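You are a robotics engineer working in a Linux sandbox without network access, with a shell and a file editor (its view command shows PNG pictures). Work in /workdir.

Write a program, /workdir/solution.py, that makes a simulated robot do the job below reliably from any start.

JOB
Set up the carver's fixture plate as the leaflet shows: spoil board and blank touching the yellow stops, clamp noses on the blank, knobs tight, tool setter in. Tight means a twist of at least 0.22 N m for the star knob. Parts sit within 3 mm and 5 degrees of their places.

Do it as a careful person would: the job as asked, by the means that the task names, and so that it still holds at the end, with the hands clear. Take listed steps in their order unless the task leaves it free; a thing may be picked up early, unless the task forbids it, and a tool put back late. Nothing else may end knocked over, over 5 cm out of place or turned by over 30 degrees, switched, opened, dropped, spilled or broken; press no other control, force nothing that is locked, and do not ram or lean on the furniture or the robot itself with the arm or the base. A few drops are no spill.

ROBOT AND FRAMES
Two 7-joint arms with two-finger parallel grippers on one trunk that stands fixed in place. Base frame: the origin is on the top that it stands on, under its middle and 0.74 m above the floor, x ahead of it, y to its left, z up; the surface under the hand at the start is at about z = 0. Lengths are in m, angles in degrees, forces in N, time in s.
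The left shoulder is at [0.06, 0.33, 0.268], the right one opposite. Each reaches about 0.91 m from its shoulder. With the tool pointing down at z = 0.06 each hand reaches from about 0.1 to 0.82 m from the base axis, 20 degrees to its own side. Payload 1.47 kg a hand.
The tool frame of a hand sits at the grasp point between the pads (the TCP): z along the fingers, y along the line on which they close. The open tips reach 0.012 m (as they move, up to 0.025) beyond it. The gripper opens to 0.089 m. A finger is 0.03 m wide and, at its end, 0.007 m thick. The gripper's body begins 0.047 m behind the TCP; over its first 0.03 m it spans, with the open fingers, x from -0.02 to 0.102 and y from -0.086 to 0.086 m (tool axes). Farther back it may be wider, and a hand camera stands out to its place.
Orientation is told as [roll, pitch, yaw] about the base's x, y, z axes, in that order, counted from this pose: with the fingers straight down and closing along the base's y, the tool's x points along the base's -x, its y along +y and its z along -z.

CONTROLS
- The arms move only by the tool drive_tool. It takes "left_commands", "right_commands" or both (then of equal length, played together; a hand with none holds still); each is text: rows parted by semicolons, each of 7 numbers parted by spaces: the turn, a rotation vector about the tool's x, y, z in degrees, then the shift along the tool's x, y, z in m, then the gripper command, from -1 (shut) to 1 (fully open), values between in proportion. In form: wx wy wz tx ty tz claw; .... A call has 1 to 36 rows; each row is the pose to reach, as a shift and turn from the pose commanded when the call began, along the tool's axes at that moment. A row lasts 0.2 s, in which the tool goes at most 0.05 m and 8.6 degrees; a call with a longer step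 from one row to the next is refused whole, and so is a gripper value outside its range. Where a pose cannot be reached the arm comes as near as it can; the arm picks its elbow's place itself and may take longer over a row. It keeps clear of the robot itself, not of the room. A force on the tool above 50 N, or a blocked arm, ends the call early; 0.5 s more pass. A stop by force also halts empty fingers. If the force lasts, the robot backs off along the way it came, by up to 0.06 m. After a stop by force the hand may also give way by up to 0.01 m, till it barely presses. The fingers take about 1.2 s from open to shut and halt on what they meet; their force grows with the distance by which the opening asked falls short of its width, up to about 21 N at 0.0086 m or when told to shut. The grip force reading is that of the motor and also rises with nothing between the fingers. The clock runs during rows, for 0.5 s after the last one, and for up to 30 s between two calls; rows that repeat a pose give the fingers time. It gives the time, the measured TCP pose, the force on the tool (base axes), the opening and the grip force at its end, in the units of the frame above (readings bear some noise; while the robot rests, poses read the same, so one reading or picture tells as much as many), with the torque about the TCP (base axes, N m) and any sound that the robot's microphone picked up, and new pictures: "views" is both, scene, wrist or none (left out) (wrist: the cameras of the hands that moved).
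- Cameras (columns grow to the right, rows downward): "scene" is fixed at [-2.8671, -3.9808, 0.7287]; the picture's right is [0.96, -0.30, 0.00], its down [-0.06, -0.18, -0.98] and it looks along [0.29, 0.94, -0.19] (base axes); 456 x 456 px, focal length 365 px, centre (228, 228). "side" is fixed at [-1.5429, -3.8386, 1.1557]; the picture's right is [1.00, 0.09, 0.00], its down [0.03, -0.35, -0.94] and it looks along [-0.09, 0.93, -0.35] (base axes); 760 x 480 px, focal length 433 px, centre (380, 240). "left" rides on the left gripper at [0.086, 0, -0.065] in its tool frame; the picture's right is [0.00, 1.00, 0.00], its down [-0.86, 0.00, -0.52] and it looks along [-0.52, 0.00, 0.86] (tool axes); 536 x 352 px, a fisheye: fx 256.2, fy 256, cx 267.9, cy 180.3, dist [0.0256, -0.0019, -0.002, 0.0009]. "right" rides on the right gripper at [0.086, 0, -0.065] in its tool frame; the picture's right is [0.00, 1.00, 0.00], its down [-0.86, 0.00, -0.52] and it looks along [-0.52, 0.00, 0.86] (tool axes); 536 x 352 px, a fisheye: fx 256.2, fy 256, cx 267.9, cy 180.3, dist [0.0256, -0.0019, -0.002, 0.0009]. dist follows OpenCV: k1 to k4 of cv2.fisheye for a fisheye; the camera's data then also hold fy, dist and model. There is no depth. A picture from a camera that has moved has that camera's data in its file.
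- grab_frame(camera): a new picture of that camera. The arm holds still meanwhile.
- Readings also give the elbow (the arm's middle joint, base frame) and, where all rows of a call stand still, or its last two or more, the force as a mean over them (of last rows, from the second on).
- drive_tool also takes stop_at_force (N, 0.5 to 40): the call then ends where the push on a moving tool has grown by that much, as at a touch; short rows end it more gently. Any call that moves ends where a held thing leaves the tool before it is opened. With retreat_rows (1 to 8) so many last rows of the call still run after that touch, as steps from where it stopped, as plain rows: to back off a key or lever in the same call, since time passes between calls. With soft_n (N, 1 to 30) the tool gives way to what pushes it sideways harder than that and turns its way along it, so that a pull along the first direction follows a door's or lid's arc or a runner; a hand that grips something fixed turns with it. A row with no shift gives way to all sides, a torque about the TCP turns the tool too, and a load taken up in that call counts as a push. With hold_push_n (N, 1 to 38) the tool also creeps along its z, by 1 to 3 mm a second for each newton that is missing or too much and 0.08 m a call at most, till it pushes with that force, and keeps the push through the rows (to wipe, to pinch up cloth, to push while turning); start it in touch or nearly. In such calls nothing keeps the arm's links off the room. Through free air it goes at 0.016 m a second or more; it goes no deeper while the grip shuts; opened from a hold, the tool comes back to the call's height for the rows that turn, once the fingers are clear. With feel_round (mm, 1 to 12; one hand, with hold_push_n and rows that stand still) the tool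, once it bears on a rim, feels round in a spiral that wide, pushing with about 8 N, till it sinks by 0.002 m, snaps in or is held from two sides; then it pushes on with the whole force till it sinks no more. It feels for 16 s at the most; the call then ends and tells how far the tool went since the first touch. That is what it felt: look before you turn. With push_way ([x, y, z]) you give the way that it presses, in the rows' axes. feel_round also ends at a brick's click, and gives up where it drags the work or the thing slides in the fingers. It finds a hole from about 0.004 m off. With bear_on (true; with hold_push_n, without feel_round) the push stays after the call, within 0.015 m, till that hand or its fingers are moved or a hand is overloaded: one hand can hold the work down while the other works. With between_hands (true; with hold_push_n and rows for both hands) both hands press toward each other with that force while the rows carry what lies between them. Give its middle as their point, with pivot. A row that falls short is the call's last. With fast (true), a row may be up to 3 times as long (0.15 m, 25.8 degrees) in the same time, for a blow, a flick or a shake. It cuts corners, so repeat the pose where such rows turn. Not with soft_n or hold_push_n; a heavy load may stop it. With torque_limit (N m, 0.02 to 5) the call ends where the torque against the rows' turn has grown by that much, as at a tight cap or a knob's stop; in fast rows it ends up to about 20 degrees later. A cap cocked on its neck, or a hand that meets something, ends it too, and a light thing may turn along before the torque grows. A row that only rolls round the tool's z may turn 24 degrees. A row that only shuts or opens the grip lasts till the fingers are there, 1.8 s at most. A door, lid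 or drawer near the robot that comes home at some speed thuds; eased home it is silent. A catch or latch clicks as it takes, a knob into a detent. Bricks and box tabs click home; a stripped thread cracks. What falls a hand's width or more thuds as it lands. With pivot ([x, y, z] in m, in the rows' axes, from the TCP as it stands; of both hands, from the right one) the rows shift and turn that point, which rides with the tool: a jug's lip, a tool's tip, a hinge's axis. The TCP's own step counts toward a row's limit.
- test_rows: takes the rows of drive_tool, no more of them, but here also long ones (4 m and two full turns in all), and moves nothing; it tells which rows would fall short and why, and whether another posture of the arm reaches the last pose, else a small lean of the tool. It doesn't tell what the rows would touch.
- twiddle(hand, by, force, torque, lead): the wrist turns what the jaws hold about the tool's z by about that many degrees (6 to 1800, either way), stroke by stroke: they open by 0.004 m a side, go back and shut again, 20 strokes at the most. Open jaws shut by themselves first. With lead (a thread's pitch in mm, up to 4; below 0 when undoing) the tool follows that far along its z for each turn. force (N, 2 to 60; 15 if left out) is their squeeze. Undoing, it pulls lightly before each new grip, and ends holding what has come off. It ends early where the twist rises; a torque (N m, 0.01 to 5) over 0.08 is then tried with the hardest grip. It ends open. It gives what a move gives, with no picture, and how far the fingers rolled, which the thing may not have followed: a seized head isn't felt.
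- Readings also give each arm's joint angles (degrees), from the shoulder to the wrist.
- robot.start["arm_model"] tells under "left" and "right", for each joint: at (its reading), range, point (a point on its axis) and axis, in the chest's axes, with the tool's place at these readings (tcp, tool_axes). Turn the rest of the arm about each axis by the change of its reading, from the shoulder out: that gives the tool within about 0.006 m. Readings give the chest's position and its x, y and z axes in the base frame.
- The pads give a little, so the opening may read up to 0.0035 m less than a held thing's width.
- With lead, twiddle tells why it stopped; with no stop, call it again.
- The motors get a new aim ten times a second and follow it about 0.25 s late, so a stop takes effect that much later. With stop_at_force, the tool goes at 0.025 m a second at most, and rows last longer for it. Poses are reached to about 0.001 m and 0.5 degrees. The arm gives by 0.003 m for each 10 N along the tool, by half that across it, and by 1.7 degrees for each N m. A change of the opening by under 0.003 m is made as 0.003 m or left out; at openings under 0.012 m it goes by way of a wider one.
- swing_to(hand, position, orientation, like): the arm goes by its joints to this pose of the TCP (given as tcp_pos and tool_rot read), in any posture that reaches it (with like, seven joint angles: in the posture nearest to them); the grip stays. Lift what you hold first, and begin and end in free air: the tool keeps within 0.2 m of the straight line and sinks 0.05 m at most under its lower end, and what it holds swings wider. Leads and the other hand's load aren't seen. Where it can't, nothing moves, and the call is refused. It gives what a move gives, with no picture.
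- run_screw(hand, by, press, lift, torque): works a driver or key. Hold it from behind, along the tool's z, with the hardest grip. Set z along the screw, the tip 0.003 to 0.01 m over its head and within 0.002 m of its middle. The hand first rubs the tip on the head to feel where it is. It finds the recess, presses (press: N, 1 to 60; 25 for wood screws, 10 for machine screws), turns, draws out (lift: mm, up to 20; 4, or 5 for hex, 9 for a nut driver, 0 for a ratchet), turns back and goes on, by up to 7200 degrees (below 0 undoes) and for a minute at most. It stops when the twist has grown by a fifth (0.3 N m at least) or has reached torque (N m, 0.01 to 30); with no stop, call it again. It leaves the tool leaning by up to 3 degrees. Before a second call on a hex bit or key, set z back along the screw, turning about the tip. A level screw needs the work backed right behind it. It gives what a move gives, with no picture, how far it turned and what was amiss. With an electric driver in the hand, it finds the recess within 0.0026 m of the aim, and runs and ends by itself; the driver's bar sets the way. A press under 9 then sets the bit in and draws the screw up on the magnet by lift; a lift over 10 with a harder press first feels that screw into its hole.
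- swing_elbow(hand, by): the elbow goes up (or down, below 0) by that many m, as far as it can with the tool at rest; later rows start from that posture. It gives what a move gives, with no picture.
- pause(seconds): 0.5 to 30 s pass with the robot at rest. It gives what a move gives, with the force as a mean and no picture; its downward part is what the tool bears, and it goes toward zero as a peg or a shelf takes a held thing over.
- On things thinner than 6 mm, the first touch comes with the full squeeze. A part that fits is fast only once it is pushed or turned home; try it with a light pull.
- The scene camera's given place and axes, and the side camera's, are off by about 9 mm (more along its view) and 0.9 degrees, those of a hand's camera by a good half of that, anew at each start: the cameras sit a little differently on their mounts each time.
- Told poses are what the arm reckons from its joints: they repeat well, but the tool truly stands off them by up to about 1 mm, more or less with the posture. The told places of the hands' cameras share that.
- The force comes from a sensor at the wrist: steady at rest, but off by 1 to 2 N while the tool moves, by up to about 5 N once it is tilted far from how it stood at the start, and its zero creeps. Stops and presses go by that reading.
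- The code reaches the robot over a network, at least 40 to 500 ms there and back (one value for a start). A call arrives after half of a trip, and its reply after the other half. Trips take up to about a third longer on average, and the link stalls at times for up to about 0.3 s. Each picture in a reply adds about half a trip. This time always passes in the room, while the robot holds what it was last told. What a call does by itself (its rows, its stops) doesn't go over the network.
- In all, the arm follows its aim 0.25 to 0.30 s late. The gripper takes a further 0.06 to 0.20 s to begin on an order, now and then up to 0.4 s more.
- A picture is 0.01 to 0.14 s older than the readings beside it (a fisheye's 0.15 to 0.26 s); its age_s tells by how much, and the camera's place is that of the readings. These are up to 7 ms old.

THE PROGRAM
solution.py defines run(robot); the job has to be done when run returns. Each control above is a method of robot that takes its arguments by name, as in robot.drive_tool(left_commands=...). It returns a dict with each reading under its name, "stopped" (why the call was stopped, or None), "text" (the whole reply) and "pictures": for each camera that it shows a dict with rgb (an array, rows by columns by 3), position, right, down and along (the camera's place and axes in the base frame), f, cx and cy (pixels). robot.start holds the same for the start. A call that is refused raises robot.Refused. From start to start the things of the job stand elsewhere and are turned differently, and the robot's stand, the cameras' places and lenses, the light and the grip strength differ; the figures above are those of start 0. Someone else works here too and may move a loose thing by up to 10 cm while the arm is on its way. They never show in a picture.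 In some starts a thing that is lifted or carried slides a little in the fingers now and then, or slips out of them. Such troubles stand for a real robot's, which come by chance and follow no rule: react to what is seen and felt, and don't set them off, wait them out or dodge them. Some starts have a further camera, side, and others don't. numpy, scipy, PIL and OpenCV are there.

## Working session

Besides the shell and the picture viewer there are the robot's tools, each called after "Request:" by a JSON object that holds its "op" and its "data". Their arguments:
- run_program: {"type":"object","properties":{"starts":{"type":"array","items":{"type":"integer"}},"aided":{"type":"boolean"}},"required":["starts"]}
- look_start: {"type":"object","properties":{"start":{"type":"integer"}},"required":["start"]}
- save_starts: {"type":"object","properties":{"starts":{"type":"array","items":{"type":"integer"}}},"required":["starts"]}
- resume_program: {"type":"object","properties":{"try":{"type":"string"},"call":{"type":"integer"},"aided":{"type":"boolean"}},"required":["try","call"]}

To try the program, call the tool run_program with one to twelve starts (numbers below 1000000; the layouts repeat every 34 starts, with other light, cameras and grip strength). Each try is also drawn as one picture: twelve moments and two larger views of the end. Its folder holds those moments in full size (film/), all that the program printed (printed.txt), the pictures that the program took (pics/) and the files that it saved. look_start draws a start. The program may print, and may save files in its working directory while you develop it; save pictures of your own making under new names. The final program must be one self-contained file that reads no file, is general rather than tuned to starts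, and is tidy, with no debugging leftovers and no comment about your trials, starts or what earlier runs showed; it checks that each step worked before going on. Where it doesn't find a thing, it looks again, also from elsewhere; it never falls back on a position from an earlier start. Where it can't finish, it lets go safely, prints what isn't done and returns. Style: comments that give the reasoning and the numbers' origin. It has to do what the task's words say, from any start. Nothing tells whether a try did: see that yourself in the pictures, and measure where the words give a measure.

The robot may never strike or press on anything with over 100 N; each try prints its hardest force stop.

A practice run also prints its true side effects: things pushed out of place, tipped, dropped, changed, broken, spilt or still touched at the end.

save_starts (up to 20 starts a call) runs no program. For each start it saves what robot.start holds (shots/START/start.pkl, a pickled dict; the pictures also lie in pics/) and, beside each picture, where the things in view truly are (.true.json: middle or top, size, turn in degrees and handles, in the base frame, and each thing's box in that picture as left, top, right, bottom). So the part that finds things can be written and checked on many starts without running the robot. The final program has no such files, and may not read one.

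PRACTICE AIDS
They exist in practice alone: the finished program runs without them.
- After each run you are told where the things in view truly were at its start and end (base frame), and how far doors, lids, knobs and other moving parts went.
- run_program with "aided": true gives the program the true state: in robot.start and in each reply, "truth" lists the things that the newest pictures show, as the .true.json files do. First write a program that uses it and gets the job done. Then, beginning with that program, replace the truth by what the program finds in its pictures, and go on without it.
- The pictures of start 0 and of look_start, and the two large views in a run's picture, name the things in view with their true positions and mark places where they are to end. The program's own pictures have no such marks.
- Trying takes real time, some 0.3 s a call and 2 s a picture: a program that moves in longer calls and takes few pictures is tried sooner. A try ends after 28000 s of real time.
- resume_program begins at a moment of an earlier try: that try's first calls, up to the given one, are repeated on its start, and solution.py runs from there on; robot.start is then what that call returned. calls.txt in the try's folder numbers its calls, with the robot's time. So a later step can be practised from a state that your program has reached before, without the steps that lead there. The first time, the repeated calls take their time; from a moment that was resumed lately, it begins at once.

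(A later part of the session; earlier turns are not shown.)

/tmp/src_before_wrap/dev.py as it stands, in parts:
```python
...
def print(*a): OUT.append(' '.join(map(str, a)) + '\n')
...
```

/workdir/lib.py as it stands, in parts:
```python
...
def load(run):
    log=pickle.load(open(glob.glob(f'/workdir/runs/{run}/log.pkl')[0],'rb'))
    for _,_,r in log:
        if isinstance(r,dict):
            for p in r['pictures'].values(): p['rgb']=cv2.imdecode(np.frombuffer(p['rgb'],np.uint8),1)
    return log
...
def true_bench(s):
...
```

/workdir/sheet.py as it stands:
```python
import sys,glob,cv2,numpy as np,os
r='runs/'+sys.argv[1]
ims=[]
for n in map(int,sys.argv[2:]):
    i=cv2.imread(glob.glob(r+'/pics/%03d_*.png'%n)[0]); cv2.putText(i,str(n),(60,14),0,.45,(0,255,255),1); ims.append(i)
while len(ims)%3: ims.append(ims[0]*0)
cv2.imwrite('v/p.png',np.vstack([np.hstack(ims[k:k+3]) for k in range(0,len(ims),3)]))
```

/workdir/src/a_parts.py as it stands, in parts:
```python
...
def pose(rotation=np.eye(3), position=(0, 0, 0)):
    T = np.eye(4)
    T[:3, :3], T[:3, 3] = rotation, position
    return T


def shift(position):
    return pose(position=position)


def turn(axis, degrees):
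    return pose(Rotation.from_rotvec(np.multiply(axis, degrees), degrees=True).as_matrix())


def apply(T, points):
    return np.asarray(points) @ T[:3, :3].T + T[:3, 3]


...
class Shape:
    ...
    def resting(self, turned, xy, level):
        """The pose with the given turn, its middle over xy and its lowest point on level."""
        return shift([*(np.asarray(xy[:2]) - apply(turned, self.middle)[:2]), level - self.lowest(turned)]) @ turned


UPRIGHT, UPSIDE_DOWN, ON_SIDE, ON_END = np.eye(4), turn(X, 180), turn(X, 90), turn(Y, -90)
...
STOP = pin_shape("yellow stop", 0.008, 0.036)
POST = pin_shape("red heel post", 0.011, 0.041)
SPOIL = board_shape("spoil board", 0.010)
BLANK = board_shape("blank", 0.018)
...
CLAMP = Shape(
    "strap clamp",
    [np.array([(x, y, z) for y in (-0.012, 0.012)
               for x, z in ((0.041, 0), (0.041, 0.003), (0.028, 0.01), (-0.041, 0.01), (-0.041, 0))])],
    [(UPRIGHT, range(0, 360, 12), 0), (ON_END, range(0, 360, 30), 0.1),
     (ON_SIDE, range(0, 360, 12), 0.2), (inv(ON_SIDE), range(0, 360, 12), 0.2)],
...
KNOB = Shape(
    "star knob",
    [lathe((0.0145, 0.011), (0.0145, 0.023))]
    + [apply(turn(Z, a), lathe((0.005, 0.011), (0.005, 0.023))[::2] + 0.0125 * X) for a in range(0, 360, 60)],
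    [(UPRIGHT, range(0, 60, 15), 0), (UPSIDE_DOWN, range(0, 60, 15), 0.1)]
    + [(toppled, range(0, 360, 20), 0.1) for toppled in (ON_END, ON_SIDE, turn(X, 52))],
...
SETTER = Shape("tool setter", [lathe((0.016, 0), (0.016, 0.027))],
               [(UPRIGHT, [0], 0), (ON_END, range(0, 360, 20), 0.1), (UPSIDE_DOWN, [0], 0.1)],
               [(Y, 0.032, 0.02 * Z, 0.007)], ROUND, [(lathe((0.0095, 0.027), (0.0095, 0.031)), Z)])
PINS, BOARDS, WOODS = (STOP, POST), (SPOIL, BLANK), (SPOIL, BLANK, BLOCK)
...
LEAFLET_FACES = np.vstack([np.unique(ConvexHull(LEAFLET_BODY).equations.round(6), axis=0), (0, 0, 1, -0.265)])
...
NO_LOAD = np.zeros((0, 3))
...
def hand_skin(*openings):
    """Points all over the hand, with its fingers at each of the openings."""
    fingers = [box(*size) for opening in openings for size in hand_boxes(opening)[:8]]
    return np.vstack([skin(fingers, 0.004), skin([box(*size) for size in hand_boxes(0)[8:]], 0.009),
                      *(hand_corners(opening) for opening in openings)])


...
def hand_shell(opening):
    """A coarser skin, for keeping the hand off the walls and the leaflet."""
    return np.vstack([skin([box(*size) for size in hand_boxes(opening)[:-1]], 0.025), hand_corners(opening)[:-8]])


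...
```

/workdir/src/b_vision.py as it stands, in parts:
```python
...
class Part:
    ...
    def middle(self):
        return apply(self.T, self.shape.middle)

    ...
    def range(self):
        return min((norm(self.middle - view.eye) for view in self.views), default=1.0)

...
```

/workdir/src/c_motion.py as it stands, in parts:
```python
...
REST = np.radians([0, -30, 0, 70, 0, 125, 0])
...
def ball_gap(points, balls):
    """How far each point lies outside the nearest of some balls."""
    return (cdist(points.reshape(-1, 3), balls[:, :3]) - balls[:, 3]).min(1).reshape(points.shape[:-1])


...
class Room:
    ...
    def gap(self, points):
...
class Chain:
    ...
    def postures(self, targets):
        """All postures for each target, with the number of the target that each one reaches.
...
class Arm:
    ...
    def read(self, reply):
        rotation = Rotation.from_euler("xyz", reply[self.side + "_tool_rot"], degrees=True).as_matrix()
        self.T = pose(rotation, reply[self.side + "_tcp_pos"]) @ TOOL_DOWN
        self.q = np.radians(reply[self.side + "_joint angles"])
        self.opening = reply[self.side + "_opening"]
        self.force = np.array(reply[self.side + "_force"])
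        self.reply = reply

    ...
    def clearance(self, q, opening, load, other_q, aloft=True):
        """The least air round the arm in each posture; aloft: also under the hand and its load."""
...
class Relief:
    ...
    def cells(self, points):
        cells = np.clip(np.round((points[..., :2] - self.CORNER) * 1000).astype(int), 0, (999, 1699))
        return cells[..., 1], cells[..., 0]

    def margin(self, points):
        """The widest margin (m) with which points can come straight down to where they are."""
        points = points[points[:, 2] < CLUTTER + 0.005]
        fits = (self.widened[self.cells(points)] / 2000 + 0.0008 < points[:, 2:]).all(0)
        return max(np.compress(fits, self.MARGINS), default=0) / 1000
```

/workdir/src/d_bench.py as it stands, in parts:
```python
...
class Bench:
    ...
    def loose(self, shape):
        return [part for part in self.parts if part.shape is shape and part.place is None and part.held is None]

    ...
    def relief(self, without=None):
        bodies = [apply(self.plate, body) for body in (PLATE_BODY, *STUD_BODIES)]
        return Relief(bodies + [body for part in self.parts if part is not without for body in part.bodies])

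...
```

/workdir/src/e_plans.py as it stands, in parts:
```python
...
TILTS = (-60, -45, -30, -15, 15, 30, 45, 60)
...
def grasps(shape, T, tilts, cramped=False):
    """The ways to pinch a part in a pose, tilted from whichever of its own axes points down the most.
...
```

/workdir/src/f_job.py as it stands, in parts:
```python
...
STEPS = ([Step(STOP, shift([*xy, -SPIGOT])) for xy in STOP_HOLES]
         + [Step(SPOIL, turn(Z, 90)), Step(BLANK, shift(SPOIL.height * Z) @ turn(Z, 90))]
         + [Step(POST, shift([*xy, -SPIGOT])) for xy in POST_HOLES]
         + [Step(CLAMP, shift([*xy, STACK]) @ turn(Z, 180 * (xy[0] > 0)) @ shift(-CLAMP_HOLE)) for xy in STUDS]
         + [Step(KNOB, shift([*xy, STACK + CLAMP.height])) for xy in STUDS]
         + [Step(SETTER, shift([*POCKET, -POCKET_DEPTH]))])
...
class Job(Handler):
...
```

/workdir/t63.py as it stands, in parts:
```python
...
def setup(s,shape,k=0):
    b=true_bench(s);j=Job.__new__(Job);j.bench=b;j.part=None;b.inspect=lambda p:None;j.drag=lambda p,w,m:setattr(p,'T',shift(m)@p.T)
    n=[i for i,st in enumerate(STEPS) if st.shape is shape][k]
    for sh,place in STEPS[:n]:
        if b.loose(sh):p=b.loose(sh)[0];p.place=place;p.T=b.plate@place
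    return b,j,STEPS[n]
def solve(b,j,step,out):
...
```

View /workdir/v/p.png

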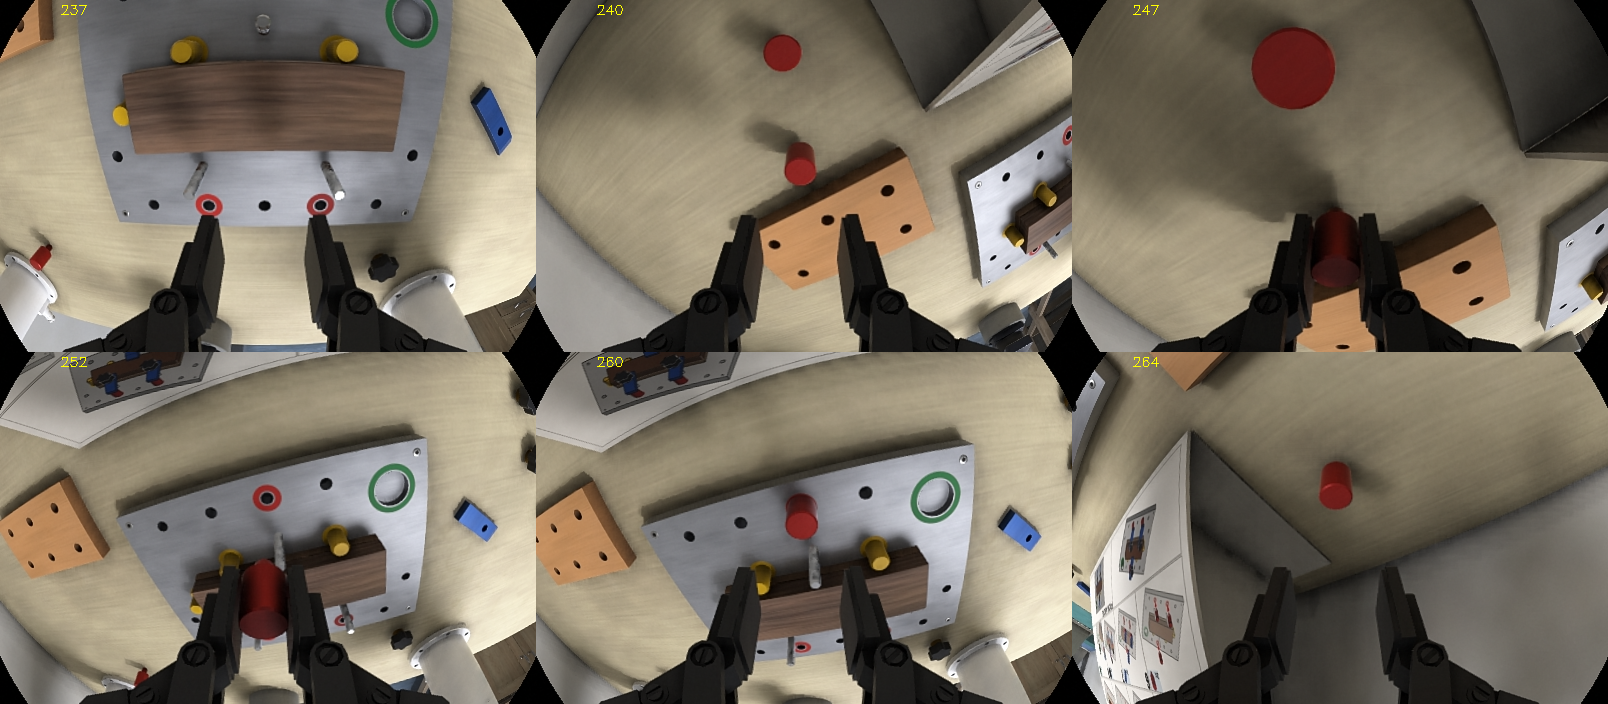

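```bash
cd /workdir && python3 sheet.py 038_start224 264 273 277; sed -n 205,236p runs/038_start224/calls.txt | tr '\n' ';'; cat t63.py; cat t65.py; cat lib.py
```

```text
205 419.5 s drive_tool;206 421.3 s drive_tool;207 422.6 s drive_tool;208 424.4 s drive_tool;209 426.1 s drive_tool;210 428.7 s swing_to;211 430.6 s swing_to;212 431.9 s drive_tool;213 432.4 s test_rows;214 436.8 s drive_tool;215 441.5 s drive_tool;216 442.9 s drive_tool;217 444.7 s drive_tool;218 446.3 s drive_tool;219 447.6 s drive_tool;220 450.1 s drive_tool;221 453.1 s swing_to;222 455.6 s swing_to;223 456.8 s drive_tool;224 458.9 s swing_to;225 459.2 s test_rows;226 463.4 s drive_tool;227 465.4 s drive_tool;228 467.4 s drive_tool;229 469.2 s drive_tool;230 471.3 s drive_tool;231 472.5 s drive_tool;232 475.0 s drive_tool;233 477.8 s swing_to;234 480.8 s swing_to;235 482.0 s drive_tool;236 484.5 s swing_to;from lib import *
Part.certain=True
import lib;lib.dev=lambda *a:None
def setup(s,shape,k=0):
    b=true_bench(s);j=Job.__new__(Job);j.bench=b;j.part=None;b.inspect=lambda p:None;j.drag=lambda p,w,m:setattr(p,'T',shift(m)@p.T)
    n=[i for i,st in enumerate(STEPS) if st.shape is shape][k]
    for sh,place in STEPS[:n]:
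        if b.loose(sh):p=b.loose(sh)[0];p.place=place;p.T=b.plate@place
    return b,j,STEPS[n]
def solve(b,j,step,out):
    for k in range(8):
        try:p,way,g,direct=j.choose(step)
        except Trouble as e:
            p=j.part
            if 'dragged' in str(e):out.append(f'DRAG');continue
            out.append(f'!!{p.middle.round(3)}l{p.lean:.0f}');return False
        b.arm=way.arm;tilt=angle(way.tool[:3,2],-Z);j.part=p
        out.append(f"{p.shape.name.split()[-1][:3]}{way.arm.side[0].upper()}{'' if tilt<2 else round(tilt)}{'' if direct else '>'}{'' if way.cost<2 else f'({way.cost:.1f})'}")
        if direct:return True
        R=b.relief(p);w=next(w for t in attitudes(p.shape,p.T) if (w:=plan_delivery(way.arm,p.shape,g,lay_bys(b,p,t),R)))
        p.picked.append(p.T);p.T=w.tool@g.held;f=p.shape.lowest(p.T);p.T=shift(-f*Z)@p.T;out[-1]+=f'f{f*1000:.0f}'*int(f>.001)+(f'{p.middle[:2].round(2)}l{p.lean:.0f},{p.T[2,:3].round(1)}' if os.environ.get('V') else '')
    return False
if __name__=='__main__':
  rests={STOP:[ON_END,ON_END,UPSIDE_DOWN],POST:[ON_END,ON_END,UPSIDE_DOWN],CLAMP:[UPSIDE_DOWN,UPSIDE_DOWN,ON_SIDE],KNOB:[UPSIDE_DOWN,turn(X,52),ON_SIDE,ON_END],SETTER:[ON_END,UPSIDE_DOWN]}
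  for seed in (range(int(sys.argv[1]),int(sys.argv[2])) if len(sys.argv)==3 else map(int,sys.argv[1:])):
    rng=np.random.default_rng(seed);s=int(rng.integers(34));shape=list(rests)[seed%5]
    b,j,step=setup(s,shape,shape.count-1)
    if not b.loose(shape):continue
    p=b.loose(shape)[0];home=p.middle;R=b.relief(p)
    for q in b.loose(shape)[1:]:b.parts.remove(q)
    rest=rests[shape][rng.integers(len(rests[shape]))]
    for _ in range(200):
        xy=(home+(b.plate[:3,3]-home)*rng.uniform(0,1)**3)[:2]+rng.normal(0,.04,2)
        T=shape.resting(turn(Z,rng.uniform(0,360))@rest,xy,0);pts=apply(T,shape.skin)
        h=R.height[R.cells(pts)]/2000
        if np.ptp(h)<.001 and b.room.gap(pts).min()>0 and ball_gap(pts,b.uprights).min()>0 and pts[:,0].min()>-.03:break
    p.T=shift(h.max()*Z)@T;j.part=p
    out=[];t0=time.time();d=f'{seed} s{s} {shape.name} l{p.lean:.0f} {p.middle.round(3)}'
    ok=solve(b,j,step,out)
    print('ok ' if ok else 'BAD',d,' '.join(out),f'{time.time()-t0:.0f}s',flush=True)
# planner on the dropped poses met in drop tests
from t63 import *
def case(run,shape,k,poses):
    b=saved_bench(run);j=Job.__new__(Job);j.bench=b;j.part=None;b.inspect=lambda p:None;j.drag=lambda p,w,m:setattr(p,'T',shift(m)@p.T)
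    n=[i for i,st in enumerate(STEPS) if st.shape is shape][k]
    for sh,place in STEPS[:n]:
        p=b.loose(sh)[0];p.place=place;p.T=b.plate@place
    for p,(turned,xy) in zip(b.loose(shape),poses):p.T=shape.resting(turned,xy,0);j.part=p
    return b,j,STEPS[n]
CASES={'l9':('027_start9',STOP,2,[(turn(Z,-72)@ON_END,(0.605,0.323))]),
 'k8':('027_start8',KNOB,2,[(UPRIGHT,(0.156,-0.317))]),
 'k8b':('027_start8',KNOB,2,[(UPSIDE_DOWN,(0.156,-0.317))]),
 'w7':('027_start7',POST,2,[(turn(Z,90)@ON_END,(0.737,0.268))]),
 'w7b':('027_start7',POST,2,[(turn(Z,50)@ON_END,(0.715,0.268))]),
's3':('026_start3',STOP,2,[(turn(Z,30)@ON_END,(0.52,0.48))]),
 's3b':('026_start3',STOP,2,[(turn(Z,210)@ON_END,(0.52,0.48))]),
 's3c':('026_start3',STOP,2,[(turn(Z,120)@ON_END,(0.52,0.48))]),
 's3d':('026_start3',STOP,2,[(turn(Z,300)@ON_END,(0.52,0.48))]),
 'c1':('026_start1',CLAMP,2,[(turn(Z,78)@UPSIDE_DOWN,(0.118,-0.003))]),
 'k33a':('026_start33',KNOB,2,[(UPSIDE_DOWN,(0.137,-0.309))]),
 'k33b':('026_start33',KNOB,2,[(turn(Z,-32)@UPSIDE_DOWN,(0.47,-0.012))]),
 'k1':('025_start1',KNOB,2,[(ON_SIDE,(0.15,-0.294))]),
 'k5':('026_start5',KNOB,2,[(turn(Z,-147)@ON_SIDE,(0.004,-0.262))]),
 's4':('025_start4',STOP,2,[(turn(Z,0)@ON_END,(0.522,-0.01))]),
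}
if __name__=='__main__':
  for name in sys.argv[1:] or CASES:
    b,j,step=case(*CASES[name]);out=[];t0=time.time()
    ok=solve(b,j,step,out)
    print('ok ' if ok else 'BAD',name,' '.join(out),f'{time.time()-t0:.0f}s',flush=True)
import glob,pickle,time,sys,os
SRC=os.environ.get('SRC','/workdir/src')
exec(compile('\n'.join(open(f).read() for f in sorted(glob.glob(SRC+'/[a-z]_*.py'))),'/tmp/all.py','exec'))
open('/tmp/all.py','w').write('\n'.join(open(f).read() for f in sorted(glob.glob(SRC+'/[a-z]_*.py'))))
np.set_printoptions(precision=4,suppress=True,linewidth=170)
def load(run):
    log=pickle.load(open(glob.glob(f'/workdir/runs/{run}/log.pkl')[0],'rb'))
    for _,_,r in log:
        if isinstance(r,dict):
            for p in r['pictures'].values(): p['rgb']=cv2.imdecode(np.frombuffer(p['rgb'],np.uint8),1)
    return log
class Fake:
    """kinematic stand-in: moves as told, no pictures"""
    class Refused(Exception):pass
    def __init__(s,start): s.start=start
NAMES={'yellow stop':STOP,'red heel post':POST,'blue strap clamp':CLAMP,'spoil board':SPOIL,'thick carving blank':BLANK,'green tool setter':SETTER,'star knob':KNOB,'drilled post block':BLOCK}
def bench_of(log):
    """Bench calibrated from a log's first pictures; returns it and the index after calibration"""
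    b=Bench(Fake(log[0][2]));b.overviews=[a.view() for a in b.arms];b.plate=find_plate(b.overviews)
    pics=[(i,next(iter(r['pictures']))) for i,(n,kw,r) in enumerate(log) if i and isinstance(r,dict) and r['pictures']]
    while b.plate is None:
        b.overviews.append(view_at(b,log,pics.pop(0)[0]));b.plate=find_plate(b.overviews[-1:])
    b.measure_room();b.rms=[]
    for k in range(2):
        vs=[view_at(b,log,pics.pop(0)[0]) for _ in range(4)];a=b.arm
        a.mount,a.plate,e=calibrate(vs,b.plate);b.set_plate(a.plate);b.rms.append(e)
        for v in b.overviews+vs:
            if v.side==a.side:v.set_mount(a.mount)
        b.overviews+=vs
    b.measure_room()
    return b,[i for i,_ in pics]
def view_at(b,log,i):
    r=log[i][2];a=[a for a in b.arms if a.side in r['pictures']][0]
    for x in b.arms:x.read(r)
    b.arm=a;a.picture=a.view
    if a.plate is not None:b.set_plate(a.plate)
    return b.look()
def truth_of(log,upto=None):
    T={}
    for _,_,r in log[:upto]:
        if isinstance(r,dict):
            for t in r.get('truth',[]):T[t['name'],tuple(t['centre'])]=t
    return list(T.values())
def draw(v,parts,sc=2,dim=True):
    im=v.rgb[...,::-1].copy()
    if dim: im[~v.clear]=im[~v.clear]//2
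    im=cv2.resize(im,None,fx=sc,fy=sc,interpolation=cv2.INTER_CUBIC)
    for p in parts:
        _,uv,_=v.outline(p.shape,p.T)
        for u in uv[::2]:cv2.circle(im,tuple(np.round((u+.5)*sc-.5).astype(int)),0,(255,0,255),-1)
    return np.ascontiguousarray(im[::-1,::-1])
def sheet(path,ims,cols):
    h=max(i.shape[0] for i in ims);w=max(i.shape[1] for i in ims)
    ims=[np.pad(i,((0,h-i.shape[0]),(0,w-i.shape[1]),(0,0))) for i in ims]
    while len(ims)%cols: ims.append(ims[0]*0)
    cv2.imwrite(path,np.vstack([np.hstack(ims[i:i+cols]) for i in range(0,len(ims),cols)]))
def compare(p,T):
    c=[t for t in T if NAMES.get(t['name']) is p.shape]
    if not c:return f'{p.shape.name:14s} {p.middle} no truth'
    t=min(c,key=lambda t:norm(p.middle-t['centre']))
    per={CLAMP:360,KNOB:60,SPOIL:180,BLANK:180,BLOCK:180}.get(p.shape)
    dy=((np.degrees(np.arctan2(p.T[1,0],p.T[0,0]))-t['yaw']-90*(p.shape is CLAMP)+per/2)%per-per/2) if per else 0
    return f"{p.shape.name:14s} {p.middle[:2].round(3)} err {np.round((p.middle-t['centre'])*1000,1)} dyaw {dy:.1f} lean {p.lean:.0f}/{t['tilt']} misfit {p.misfit:.2f} range {p.range:.2f} n{len(p.views)}"
def crop(v,shape,T,size=300,label='',mask=False):
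    c=v.project(apply(T,shape.middle));r=max(np.abs(v.project(apply(T,shape.corners))-c).max()*1.25,14);sc=size/2/r
    M=np.array([[-sc,0,size/2+sc*c[0]],[0,-sc,size/2+sc*c[1]]])
    src=v.rgb[...,::-1] if not mask else cv2.cvtColor((v.mask(shape)*255).astype(np.uint8),cv2.COLOR_GRAY2BGR)
    im=cv2.warpAffine(np.ascontiguousarray(src),M,(size,size),flags=cv2.INTER_CUBIC)
    if not mask: im=np.clip(im*(200/max(np.percentile(im,90),60)),0,255).astype(np.uint8)
    _,uv,n=v.outline(shape,T)
    if len(uv):
        o,f=v.edges(shape,uv,n,3)
        for u in uv:cv2.circle(im,tuple(np.round(M@[*u,1]).astype(int)),1,(255,0,255),-1)
        for u in (uv+n*o[:,None])[f]:cv2.circle(im,tuple(np.round(M@[*u,1]).astype(int)),1,(0,255,0),-1)
    cv2.putText(im,label,(2,12),0,.42,(0,0,0),3);cv2.putText(im,label,(2,12),0,.42,(255,255,255),1)
    return im
def dev(*a):print(*a)
def true_bench(s):
    import cam
    d=cam.start(s);b=Bench(Fake(d));T=cam.truth(s)
    b.overviews=[a.view() for a in b.arms];b.plate=find_plate(b.overviews)
    if b.plate is None:b.plate=shift([.3326,{9:.098,19:.1}[s],.018])
    b.plate=shift([.3326 if b.plate[0,3]>.31 else .28,round(b.plate[1,3]*20)/20,.018])
    b.measure_room();b.room.left=b.plate[1,3]+.6
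    for t in T:
        if t['name']=='leaflet':b.room.leaflet=shift([*t['centre'][:2],0])@turn(Z,t['yaw']+90)@shift([-.0965,0,0])
    if not any(t['name']=='drilled post block' for t in T):T.append(dict(name='drilled post block',centre=[b.plate[0,3]+.12,b.plate[1,3]+.273,.01],yaw=90,tilt=0))
    for t in T:
        sh=NAMES.get(t['name'])
        if sh is None:continue
        p=Part.__new__(Part);p.shape=sh;p.held=p.place=None;p.misfit=0;p.views=[];p.picked=[]
        p.T=sh.resting(turn(Z,t['yaw']+90*(sh is CLAMP))@turn(Y,t['tilt']),t['centre'],0);b.parts.append(p)
    for a in b.arms:a.q=REST
    return b
def saved_bench(run):
    """Bench as surveyed in a run"""
    log=pickle.load(open(f'/workdir/runs/{run}/log.pkl','rb'));st=log[0][2]
    for p in st['pictures'].values(): p['rgb']=cv2.imdecode(np.frombuffer(p['rgb'],np.uint8),1)
    d=pickle.load(open(f'/workdir/runs/{run}/bench.pkl','rb'));b=Bench(Fake(st));b.plate=d['plate'];vars(b.room).update(d['room'])
    for nm,T,m in d['parts']:
        p=Part.__new__(Part);p.shape=[s for s in SHAPES if s.name==nm][0];p.held=p.place=None;p.misfit=m;p.views=[];p.picked=[];p.T=T;b.parts.append(p)
    for a in b.arms:a.q=REST
    return b
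def TRUE(p):return ''
```

View /workdir/v/p.png

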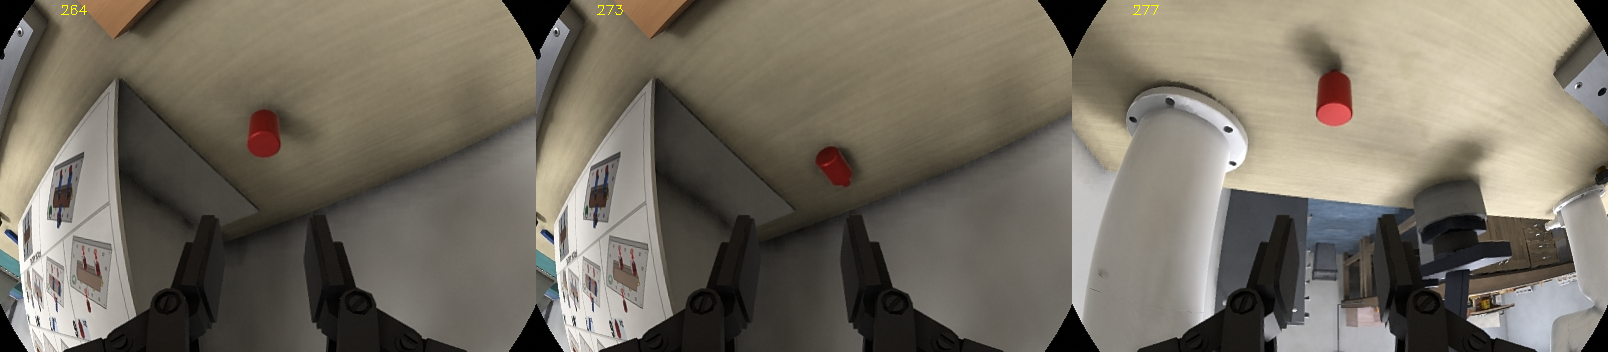

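```bash
cd /workdir && export OMP_NUM_THREADS=1 && cat > t75.py <<'EOF'
from t63 import *
b,j,step=setup(20,POST,2)
print(vars(b.room))
p=b.loose(POST)[0];p.T=POST.resting(ON_END,(0.674,0.128),0);j.part=p
print(p.T[:3,2])
out=[];t0=time.time();print(solve(b,j,step,out),out,time.time()-t0)
p.T=POST.resting(ON_END,(0.674,0.128),0)
R=b.relief(p)
for g in grasps(POST,p.T,(0,*TILTS),True):
    sh=apply(g.tool,hand_shell(round(g.width+.006,2)))
    loc=apply(inv(b.room.leaflet),sh)
    lg=(loc @ LEAFLET_FACES[:, :3].T + LEAFLET_FACES[:, 3]).max(-1).min()
    res=[]
    for a in b.arms:
        q,w=a.chain.postures(g.tool[None])
        res.append(a.clearance(q,g.width+.006,NO_LOAD,REST,False).max() if len(q) else -1)
    print(g.width,g.tool[:3,0].round(2),g.tool[:3,2].round(2),'wall %.3f leaflet %.3f'%((b.room.front-sh[:,0]).min(),lg),np.round(res,3),R.margin(apply(g.tool,hand_skin(g.width,g.width+.006))))
EOF
python3 t75.py
```

```text
{'left': np.float64(0.5), 'front': np.float64(0.7475999999999999), 'leaflet': array([[ 1.    , -0.0087,  0.    ,  0.5263],
       [ 0.0087,  1.    ,  0.    , -0.1537],
       [ 0.    ,  0.    ,  1.    ,  0.    ],
       [ 0.    ,  0.    ,  0.    ,  1.    ]])}
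[-1.  0.  0.]
False ['!![0.674 0.128 0.011]l90'] 9.22789454460144
0.022 [-1.  0.  0.] [-0.  0. -1.] wall 0.017 leaflet 0.005 [ 0.015 -1.   ] 0.012
0.022 [-1.  0.  0.] [-0.  0. -1.] wall 0.009 leaflet 0.005 [ 0.01 -1.  ] 0.012
0.022 [-1.  0.  0.] [-0.  0. -1.] wall 0.033 leaflet 0.005 [ 0.015 -1.   ] 0.012
0.022 [-1.  0.  0.] [-0.  0. -1.] wall 0.041 leaflet 0.005 [ 0.015 -1.   ] 0.012
0.022 [-0.87  0.   -0.5 ] [ 0.5   0.   -0.87] wall 0.065 leaflet 0.006 [0.016 0.016] 0.012
0.022 [-0.87  0.   -0.5 ] [ 0.5   0.   -0.87] wall 0.073 leaflet 0.006 [0.016 0.016] 0.012
0.022 [-0.97  0.   -0.26] [ 0.26  0.   -0.97] wall 0.061 leaflet 0.006 [0.016 0.016] 0.012
0.022 [-0.97  0.   -0.26] [ 0.26  0.   -0.97] wall 0.069 leaflet 0.006 [0.016 0.016] 0.012
0.022 [-0.97  0.    0.26] [-0.26  0.   -0.97] wall -0.019 leaflet 0.005 [-0.051 -1.   ] 0.012
0.022 [-0.97  0.    0.26] [-0.26  0.   -0.97] wall -0.027 leaflet 0.005 [-1 -1] 0.012
0.022 [-0.87  0.    0.5 ] [-0.5   0.   -0.87] wall -0.043 leaflet 0.005 [-1 -1] 0.012
0.022 [-0.87  0.    0.5 ] [-0.5   0.   -0.87] wall -0.051 leaflet 0.005 [-1 -1] 0.012
0.022 [-0.71  0.    0.71] [-0.71  0.   -0.71] wall -0.072 leaflet 0.005 [-1 -1] 0.012
0.022 [-0.71  0.    0.71] [-0.71  0.   -0.71] wall -0.080 leaflet 0.005 [-1 -1] 0.012
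0.022 [-0.5   0.    0.87] [-0.87  0.   -0.5 ] wall -0.095 leaflet 0.005 [-1 -1] 0.012
0.022 [-0.5   0.    0.87] [-0.87  0.   -0.5 ] wall -0.103 leaflet 0.005 [-1 -1] 0.012
0.022 [ 1.  0. -0.] [-0.  0. -1.] wall -0.020 leaflet 0.005 [-0.01 -1.  ] 0.012
0.022 [ 1.  0. -0.] [-0.  0. -1.] wall -0.012 leaflet 0.005 [-0.002 -1.   ] 0.012
0.022 [ 1.  0. -0.] [-0.  0. -1.] wall -0.036 leaflet 0.005 [-0.026 -1.   ] 0.012
0.022 [ 1.  0. -0.] [-0.  0. -1.] wall -0.044 leaflet 0.005 [-0.034 -1.   ] 0.012
0.022 [ 0.87  0.   -0.5 ] [-0.5   0.   -0.87] wall -0.072 leaflet 0.005 [-1 -1] 0.012
0.022 [ 0.87  0.   -0.5 ] [-0.5   0.   -0.87] wall -0.080 leaflet 0.005 [-1 -1] 0.012
0.022 [ 0.97  0.   -0.26] [-0.26  0.   -0.97] wall -0.064 leaflet 0.005 [-0.054 -1.   ] 0.012
0.022 [ 0.97  0.   -0.26] [-0.26  0.   -0.97] wall -0.072 leaflet 0.005 [-1 -1] 0.012
0.022 [0.97 0.   0.26] [ 0.26  0.   -0.97] wall 0.006 leaflet 0.006 [0.016 0.016] 0.012
0.022 [0.97 0.   0.26] [ 0.26  0.   -0.97] wall 0.014 leaflet 0.006 [0.016 0.016] 0.012
0.022 [0.87 0.   0.5 ] [ 0.5   0.   -0.87] wall 0.027 leaflet 0.006 [0.016 0.016] 0.012
0.022 [0.87 0.   0.5 ] [ 0.5   0.   -0.87] wall 0.035 leaflet 0.006 [0.016 0.016] 0.012
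0.022 [0.71 0.   0.71] [ 0.71  0.   -0.71] wall 0.057 leaflet 0.006 [0.016 0.016] 0.012
0.022 [0.71 0.   0.71] [ 0.71  0.   -0.71] wall 0.065 leaflet 0.006 [0.016 0.016] 0.012
0.022 [0.5  0.   0.87] [ 0.87  0.   -0.5 ] wall 0.065 leaflet 0.006 [0.016 0.016] 0.012
0.022 [0.5  0.   0.87] [ 0.87  0.   -0.5 ] wall 0.072 leaflet 0.006 [0.016 0.016] 0.012
0.041 [ 0. -1.  0.] [-0.  0. -1.] wall -0.001 leaflet -0.038 [-0.027 -1.   ] 0.012
0.041 [ 0. -1.  0.] [-0.  0. -1.] wall -0.001 leaflet -0.026 [-0.015 -1.   ] 0.012
0.041 [ 0. -1.  0.] [-0.  0. -1.] wall -0.001 leaflet -0.041 [-0.031 -1.   ] 0.012
0.041 [ 0. -1.  0.] [-0.  0. -1.] wall -0.001 leaflet -0.045 [-0.034 -1.   ] 0.012
0.041 [-0.   -0.87 -0.5 ] [-0.    0.5  -0.87] wall -0.001 leaflet -0.049 [-0.066 -0.066] 0.012
0.041 [-0.   -0.87 -0.5 ] [-0.    0.5  -0.87] wall -0.001 leaflet -0.050 [-0.066 -0.066] 0.012
0.041 [-0.   -0.97 -0.26] [-0.    0.26 -0.97] wall -0.001 leaflet -0.049 [-0.055 -1.   ] 0.012
0.041 [-0.   -0.97 -0.26] [-0.    0.26 -0.97] wall -0.001 leaflet -0.049 [-0.056 -0.056] 0.012
0.041 [ 0.   -0.97  0.26] [-0.   -0.26 -0.97] wall -0.001 leaflet -0.012 [-0.002 -1.   ] 0.012
0.041 [ 0.   -0.97  0.26] [-0.   -0.26 -0.97] wall -0.001 leaflet -0.000 [ 0.009 -1.   ] 0.012
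0.041 [ 0.   -0.87  0.5 ] [-0.   -0.5  -0.87] wall -0.001 leaflet 0.010 [ 0.009 -1.   ] 0.012
0.041 [ 0.   -0.87  0.5 ] [-0.   -0.5  -0.87] wall -0.001 leaflet 0.020 [ 0.009 -1.   ] 0.012
0.041 [ 0.   -0.71  0.71] [-0.   -0.71 -0.71] wall -0.001 leaflet 0.042 [ 0.009 -1.   ] 0.012
0.041 [ 0.   -0.71  0.71] [-0.   -0.71 -0.71] wall -0.001 leaflet 0.050 [ 0.009 -1.   ] 0.012
0.041 [ 0.   -0.5   0.87] [-0.   -0.87 -0.5 ] wall -0.001 leaflet 0.049 [ 0.009 -1.   ] 0.012
0.041 [ 0.   -0.5   0.87] [-0.   -0.87 -0.5 ] wall -0.001 leaflet 0.059 [ 0.009 -1.   ] 0.012
0.041 [0. 1. 0.] [-0.  0. -1.] wall -0.001 leaflet 0.012 [ 0.009 -1.   ] 0.012
0.041 [0. 1. 0.] [-0.  0. -1.] wall -0.001 leaflet -0.001 [ 0.001 -1.   ] 0.012
0.041 [0. 1. 0.] [-0.  0. -1.] wall -0.001 leaflet 0.015 [ 0.009 -1.   ] 0.012
0.041 [0. 1. 0.] [-0.  0. -1.] wall -0.001 leaflet 0.027 [ 0.009 -1.   ] 0.012
0.041 [-0.    0.87 -0.5 ] [-0.   -0.5  -0.87] wall -0.001 leaflet 0.049 [ 0.009 -1.   ] 0.012
0.041 [-0.    0.87 -0.5 ] [-0.   -0.5  -0.87] wall -0.001 leaflet 0.059 [ 0.009 -1.   ] 0.012
0.041 [-0.    0.97 -0.26] [-0.   -0.26 -0.97] wall -0.001 leaflet 0.043 [ 0.009 -1.   ] 0.012
0.041 [-0.    0.97 -0.26] [-0.   -0.26 -0.97] wall -0.001 leaflet 0.055 [ 0.009 -1.   ] 0.012
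0.041 [0.   0.97 0.26] [-0.    0.26 -0.97] wall -0.001 leaflet -0.024 [-0.055 -1.   ] 0.012
0.041 [0.   0.97 0.26] [-0.    0.26 -0.97] wall -0.001 leaflet -0.037 [-0.056 -0.056] 0.012
0.041 [0.   0.87 0.5 ] [-0.    0.5  -0.87] wall -0.001 leaflet -0.045 [-0.066 -0.066] 0.012
0.041 [0.   0.87 0.5 ] [-0.    0.5  -0.87] wall -0.001 leaflet -0.045 [-0.066 -0.066] 0.012
0.041 [0.   0.71 0.71] [-0.    0.71 -0.71] wall -0.001 leaflet -0.051 [-1.    -0.071] 0.012
0.041 [0.   0.71 0.71] [-0.    0.71 -0.71] wall -0.001 leaflet -0.053 [-1.    -0.071] 0.012
0.041 [0.   0.5  0.87] [-0.    0.87 -0.5 ] wall -0.001 leaflet -0.066 [-1.    -0.077] 0.012
0.041 [0.   0.5  0.87] [-0.    0.87 -0.5 ] wall -0.001 leaflet -0.066 [-1.    -0.077] 0.012
```

```bash
cd /workdir && export OMP_NUM_THREADS=1 && cat > t76.py <<'EOF'
# true displacement round each missed grip in the aided logs
import glob,pickle,re,numpy as np,os
for d in sorted(glob.glob('runs/0[123]*')):
    if not os.path.exists(d+'/dev.txt') or int(d[5:8]) in (25,26,27,28,29,30,31,33,34):continue
    txt=open(d+'/dev.txt').read().split('\n');ev=[];last=0
    for l in txt:
        m=re.match(r'\[(\d+)\]',l)
        if m:last=int(m.group(1))
        elif re.search('did not close|no longer where|met something|does not sit',l):ev.append((last,l))
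    if not ev:continue
    log=pickle.load(open(d+'/log.pkl','rb'))
    for n,l in ev:
        key=l.split(':')[0].split()[-1]
        T=[(i,[t for t in r['truth'] if key in t['name']]) for i,(_,_,r) in enumerate(log) if isinstance(r,dict) and r.get('truth') and r['pictures']]
        before=[x for x in T if x[0]<=n+1][-2:];after=[x for x in T if x[0]>n+1][:3]
        if not before or not after:continue
        B=[t for _,x in before for t in x];A=[t for _,x in after for t in x]
        old=[t for i,x in T if i<=n+1 for t in x]
        new=[t for t in A if min([np.linalg.norm(np.subtract(t['centre'],o['centre'])) for o in old]+[9])>.008 and t['centre'][2]<.03]
        if new and B:
            t=new[0];o=min(B,key=lambda o:np.linalg.norm(np.subtract(t['centre'],o['centre'])))
            print(d[5:],n,l[:45],'|',np.round(o['centre'],3),o['tilt'],o['yaw'],'->',np.round(np.subtract(t['centre'],o['centre']),3),t['tilt'],t['yaw'])
EOF
python3 t76.py
```

```text
014_start3 144 spoil board: the fingers did not close on it. | [0.258 0.257 0.005] 0 -89.0 -> [0.02 0.07 0.  ] 0 -88.0
014_start5 434 tool setter: the fingers did not close on it. | [0.485 0.01  0.016] 0 172.0 -> [ 0.031 -0.047  0.   ] 0 -179.0
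014_start8 210 red heel post: the fingers did not close on i | [0.18  0.152 0.021] 0 96.0 -> [-0.048 -0.065 -0.01 ] 90 145.0
016_start0 76 yellow stop: the fingers did not close on it. | [ 0.333 -0.003  0.023] 0 -32.0 -> [ 0.037 -0.049  0.   ] 0 68.0
016_start27 426 red heel post: the fingers did not close on i | [0.379 0.458 0.126] 0 -48.0 -> [ 0.     0.001 -0.105] 0 -48.0
020_start10 411 star knob: the fingers did not close on it. | [ 0.33  -0.482  0.012] 0 145.0 -> [ 0.02  -0.068  0.   ] 0 148.0
020_start14 433 strap clamp: the fingers did not close on it. | [ 0.478 -0.281  0.005] 0 165.0 -> [ 0.039 -0.053  0.   ] 0 152.0
023_start25 352 strap clamp: the fingers met something beside | [ 0.333 -0.284  0.005] 0 128.0 -> [-0.022 -0.053  0.   ] 0 127.0
023_start26 214 red heel post: the fingers did not close on i | [0.453 0.373 0.01 ] 0 -90.0 -> [0.086 0.182 0.001] 90 -138.0
024_start24 223 red heel post: the fingers did not close on i | [0.453 0.373 0.01 ] 0 -90.0 -> [-0.029  0.22   0.001] 90 18.0
024_start29 318 star knob: the fingers did not close on it. | [ 0.386 -0.341  0.012] 0 17.0 -> [-0.079 -0.019  0.   ] 0 140.0
```

```bash
cd /workdir && export OMP_NUM_THREADS=1 && cat > t77.py <<'EOF'
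# planner on parts shoved 5-9 cm from their start places (pins topple); only places near tall things are planned
from t63 import *
import copy as _c
CACHE={}
def make(seed):
    rng=np.random.default_rng(seed);s=int(rng.integers(34))
    shape=[STOP,STOP,STOP,POST,POST,POST,CLAMP,CLAMP,CLAMP,KNOB,KNOB,KNOB,SETTER,SPOIL,BLANK][rng.integers(15)]
    if s not in CACHE:CACHE[s]=true_bench(s)
    b=_c.copy(CACHE[s]);b.parts=[_c.copy(p) for p in b.parts]
    for p in b.parts:p.picked=[]
    j=Job.__new__(Job);j.bench=b;b.inspect=lambda p:None;j.drag=lambda p,w,m:setattr(p,'T',shift(m)@p.T)
    if not b.loose(shape):return None
    p=b.loose(shape)[rng.integers(len(b.loose(shape)))]
    n=[i for i,st in enumerate(STEPS) if st.shape is shape][-1]
    for sh,place in STEPS[:n]:
        c=[q for q in b.loose(sh) if q is not p]
        if c:c[0].place=place;c[0].T=b.plate@place
    R=b.relief(p)
    for _ in range(30):
        a=rng.uniform(0,360);xy=p.middle+apply(turn(Z,a),X*rng.uniform(.05,.09))
        rest=turn(Z,rng.uniform(0,360))@ON_END if shape in PINS else turn(Z,rng.normal(0,15))@pose(p.T[:3,:3])
        T=shape.resting(rest,xy,0);pts=apply(T,shape.skin)
        if R.height[R.cells(pts)].max()==0 and b.room.gap(pts).min()>0 and ball_gap(pts,b.uprights).min()>0 and pts[:,0].min()>-.03:break
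    else:return None
    p.T=T;j.part=p
    return s,b,j,STEPS[n],p
if __name__=='__main__':
  for seed in (range(int(sys.argv[1]),int(sys.argv[2])) if len(sys.argv)==3 else map(int,sys.argv[1:])):
    m=make(seed)
    if m is None:continue
    s,b,j,step,p=m
    tall=min(b.room.gap(p.middle[None])[0],ball_gap(p.middle[None],b.uprights)[0])
    d=f'{seed} s{s} {p.shape.name} l{p.lean:.0f} {p.middle.round(3)} ax{np.degrees(np.arctan2(*p.T[1::-1,2*(p.lean>45)])):.0f} tall {tall:.3f} wall {min(b.room.front-p.middle[0],b.room.left-p.middle[1]):.3f}'
    if tall>.1 and p.shape not in BOARDS:print('far',d);continue
    out=[];t0=time.time()
    ok=solve(b,j,step,out)
    print('ok ' if ok else 'BAD',d,' '.join(out),f'{time.time()-t0:.0f}s',flush=True)
EOF
(timeout 560 python3 t77.py 0 500 > /tmp/m0.txt 2>&1 &) ; timeout 560 python3 t77.py 500 1000 > /tmp/m1.txt 2>&1; sleep 5; cat /tmp/m0.txt /tmp/m1.txt | cut -c1-3 | sort | uniq -c; grep -h BAD /tmp/m0.txt /tmp/m1.txt
```

```text
     27 BAD
    512 far
    455 ok 
BAD 70 s21 red heel post l90 [0.072 0.229 0.011] ax87 tall 0.034 wall 0.271 !![0.072 0.229 0.011]l90 9s
BAD 171 s27 yellow stop l90 [0.143 0.241 0.008] ax-20 tall 0.054 wall 0.359 posR> !![0.143 0.241 0.008]l90 10s
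BAD 187 s19 red heel post l90 [0.468 0.088 0.011] ax115 tall 0.018 wall 0.220 !![0.468 0.088 0.011]l90 5s
BAD 242 s25 yellow stop l90 [0.146 0.324 0.008] ax73 tall 0.018 wall 0.326 !![0.146 0.324 0.008]l90 8s
BAD 245 s33 strap clamp l0 [ 0.086 -0.017  0.005] ax-146 tall 0.034 wall 0.657 !![ 0.086 -0.017  0.005]l0 5s
BAD 251 s3 strap clamp l0 [ 0.059 -0.08   0.005] ax30 tall 0.046 wall 0.679 !![ 0.059 -0.08   0.005]l0 4s
BAD 253 s19 red heel post l90 [0.467 0.212 0.011] ax124 tall 0.019 wall 0.220 !![0.467 0.212 0.011]l90 5s
BAD 300 s1 star knob l0 [ 0.117 -0.254  0.012] ax37 tall 0.027 wall 0.640 !![ 0.117 -0.254  0.012]l0 5s
BAD 309 s20 red heel post l90 [0.688 0.121 0.011] ax-92 tall 0.059 wall 0.059 !![0.688 0.121 0.011]l90 8s
BAD 321 s12 star knob l0 [ 0.142 -0.303  0.011] ax52 tall 0.019 wall 0.553 !![ 0.142 -0.303  0.011]l0 4s
BAD 460 s7 yellow stop l90 [0.51  0.068 0.008] ax-112 tall 0.011 wall 0.238 !![0.51  0.068 0.008]l90 8s
BAD 476 s26 yellow stop l90 [0.646 0.298 0.008] ax58 tall 0.017 wall 0.092 !![0.646 0.298 0.008]l90 7s
BAD 478 s7 strap clamp l0 [ 0.08  -0.244  0.005] ax-174 tall 0.021 wall 0.667 setL15> !![ 0.08  -0.244  0.005]l0 7s
BAD 506 s20 red heel post l90 [0.094 0.223 0.011] ax19 tall 0.045 wall 0.277 !![0.094 0.223 0.011]l90 11s
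BAD 619 s11 yellow stop l90 [0.537 0.351 0.008] ax47 tall 0.024 wall 0.158 !![0.537 0.351 0.008]l90 7s
BAD 643 s17 yellow stop l90 [0.546 0.103 0.008] ax-76 tall 0.025 wall 0.196 !![0.546 0.103 0.008]l90 8s
BAD 667 s18 yellow stop l90 [ 0.032 -0.07   0.008] ax161 tall 0.023 wall 0.620 !![ 0.032 -0.07   0.008]l90 8s
BAD 689 s10 yellow stop l90 [0.095 0.027 0.008] ax178 tall 0.045 wall 0.473 posL> !![0.095 0.027 0.008]l90 18s
BAD 695 s4 yellow stop l90 [0.627 0.036 0.008] ax36 tall 0.014 wall 0.116 !![0.627 0.036 0.008]l90 7s
BAD 772 s3 yellow stop l90 [0.064 0.238 0.008] ax56 tall 0.024 wall 0.362 !![0.064 0.238 0.008]l90 7s
BAD 782 s4 yellow stop l90 [0.66  0.053 0.008] ax-94 tall 0.032 wall 0.083 posL> !![0.66  0.053 0.008]l90 13s
BAD 830 s6 red heel post l90 [0.557 0.379 0.011] ax-22 tall 0.019 wall 0.196 !![0.557 0.379 0.011]l90 7s
BAD 862 s29 star knob l0 [ 0.117 -0.262  0.012] ax-131 tall 0.021 wall 0.631 !![ 0.117 -0.262  0.012]l0 4s
BAD 866 s27 red heel post l90 [0.153 0.265 0.011] ax-178 tall 0.045 wall 0.335 !![0.153 0.265 0.011]l90 10s
BAD 922 s31 strap clamp l0 [0.205 0.266 0.005] ax-85 tall 0.090 wall 0.534 !![0.205 0.266 0.005]l0 4s
BAD 943 s22 spoil board l0 [0.116 0.21  0.005] ax66 tall 0.065 wall 0.290 !![0.116 0.21  0.005]l0 6s
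BAD 986 s18 yellow stop l90 [ 0.048 -0.046  0.008] ax45 tall 0.012 wall 0.596 !![ 0.048 -0.046  0.008]l90 9s
```

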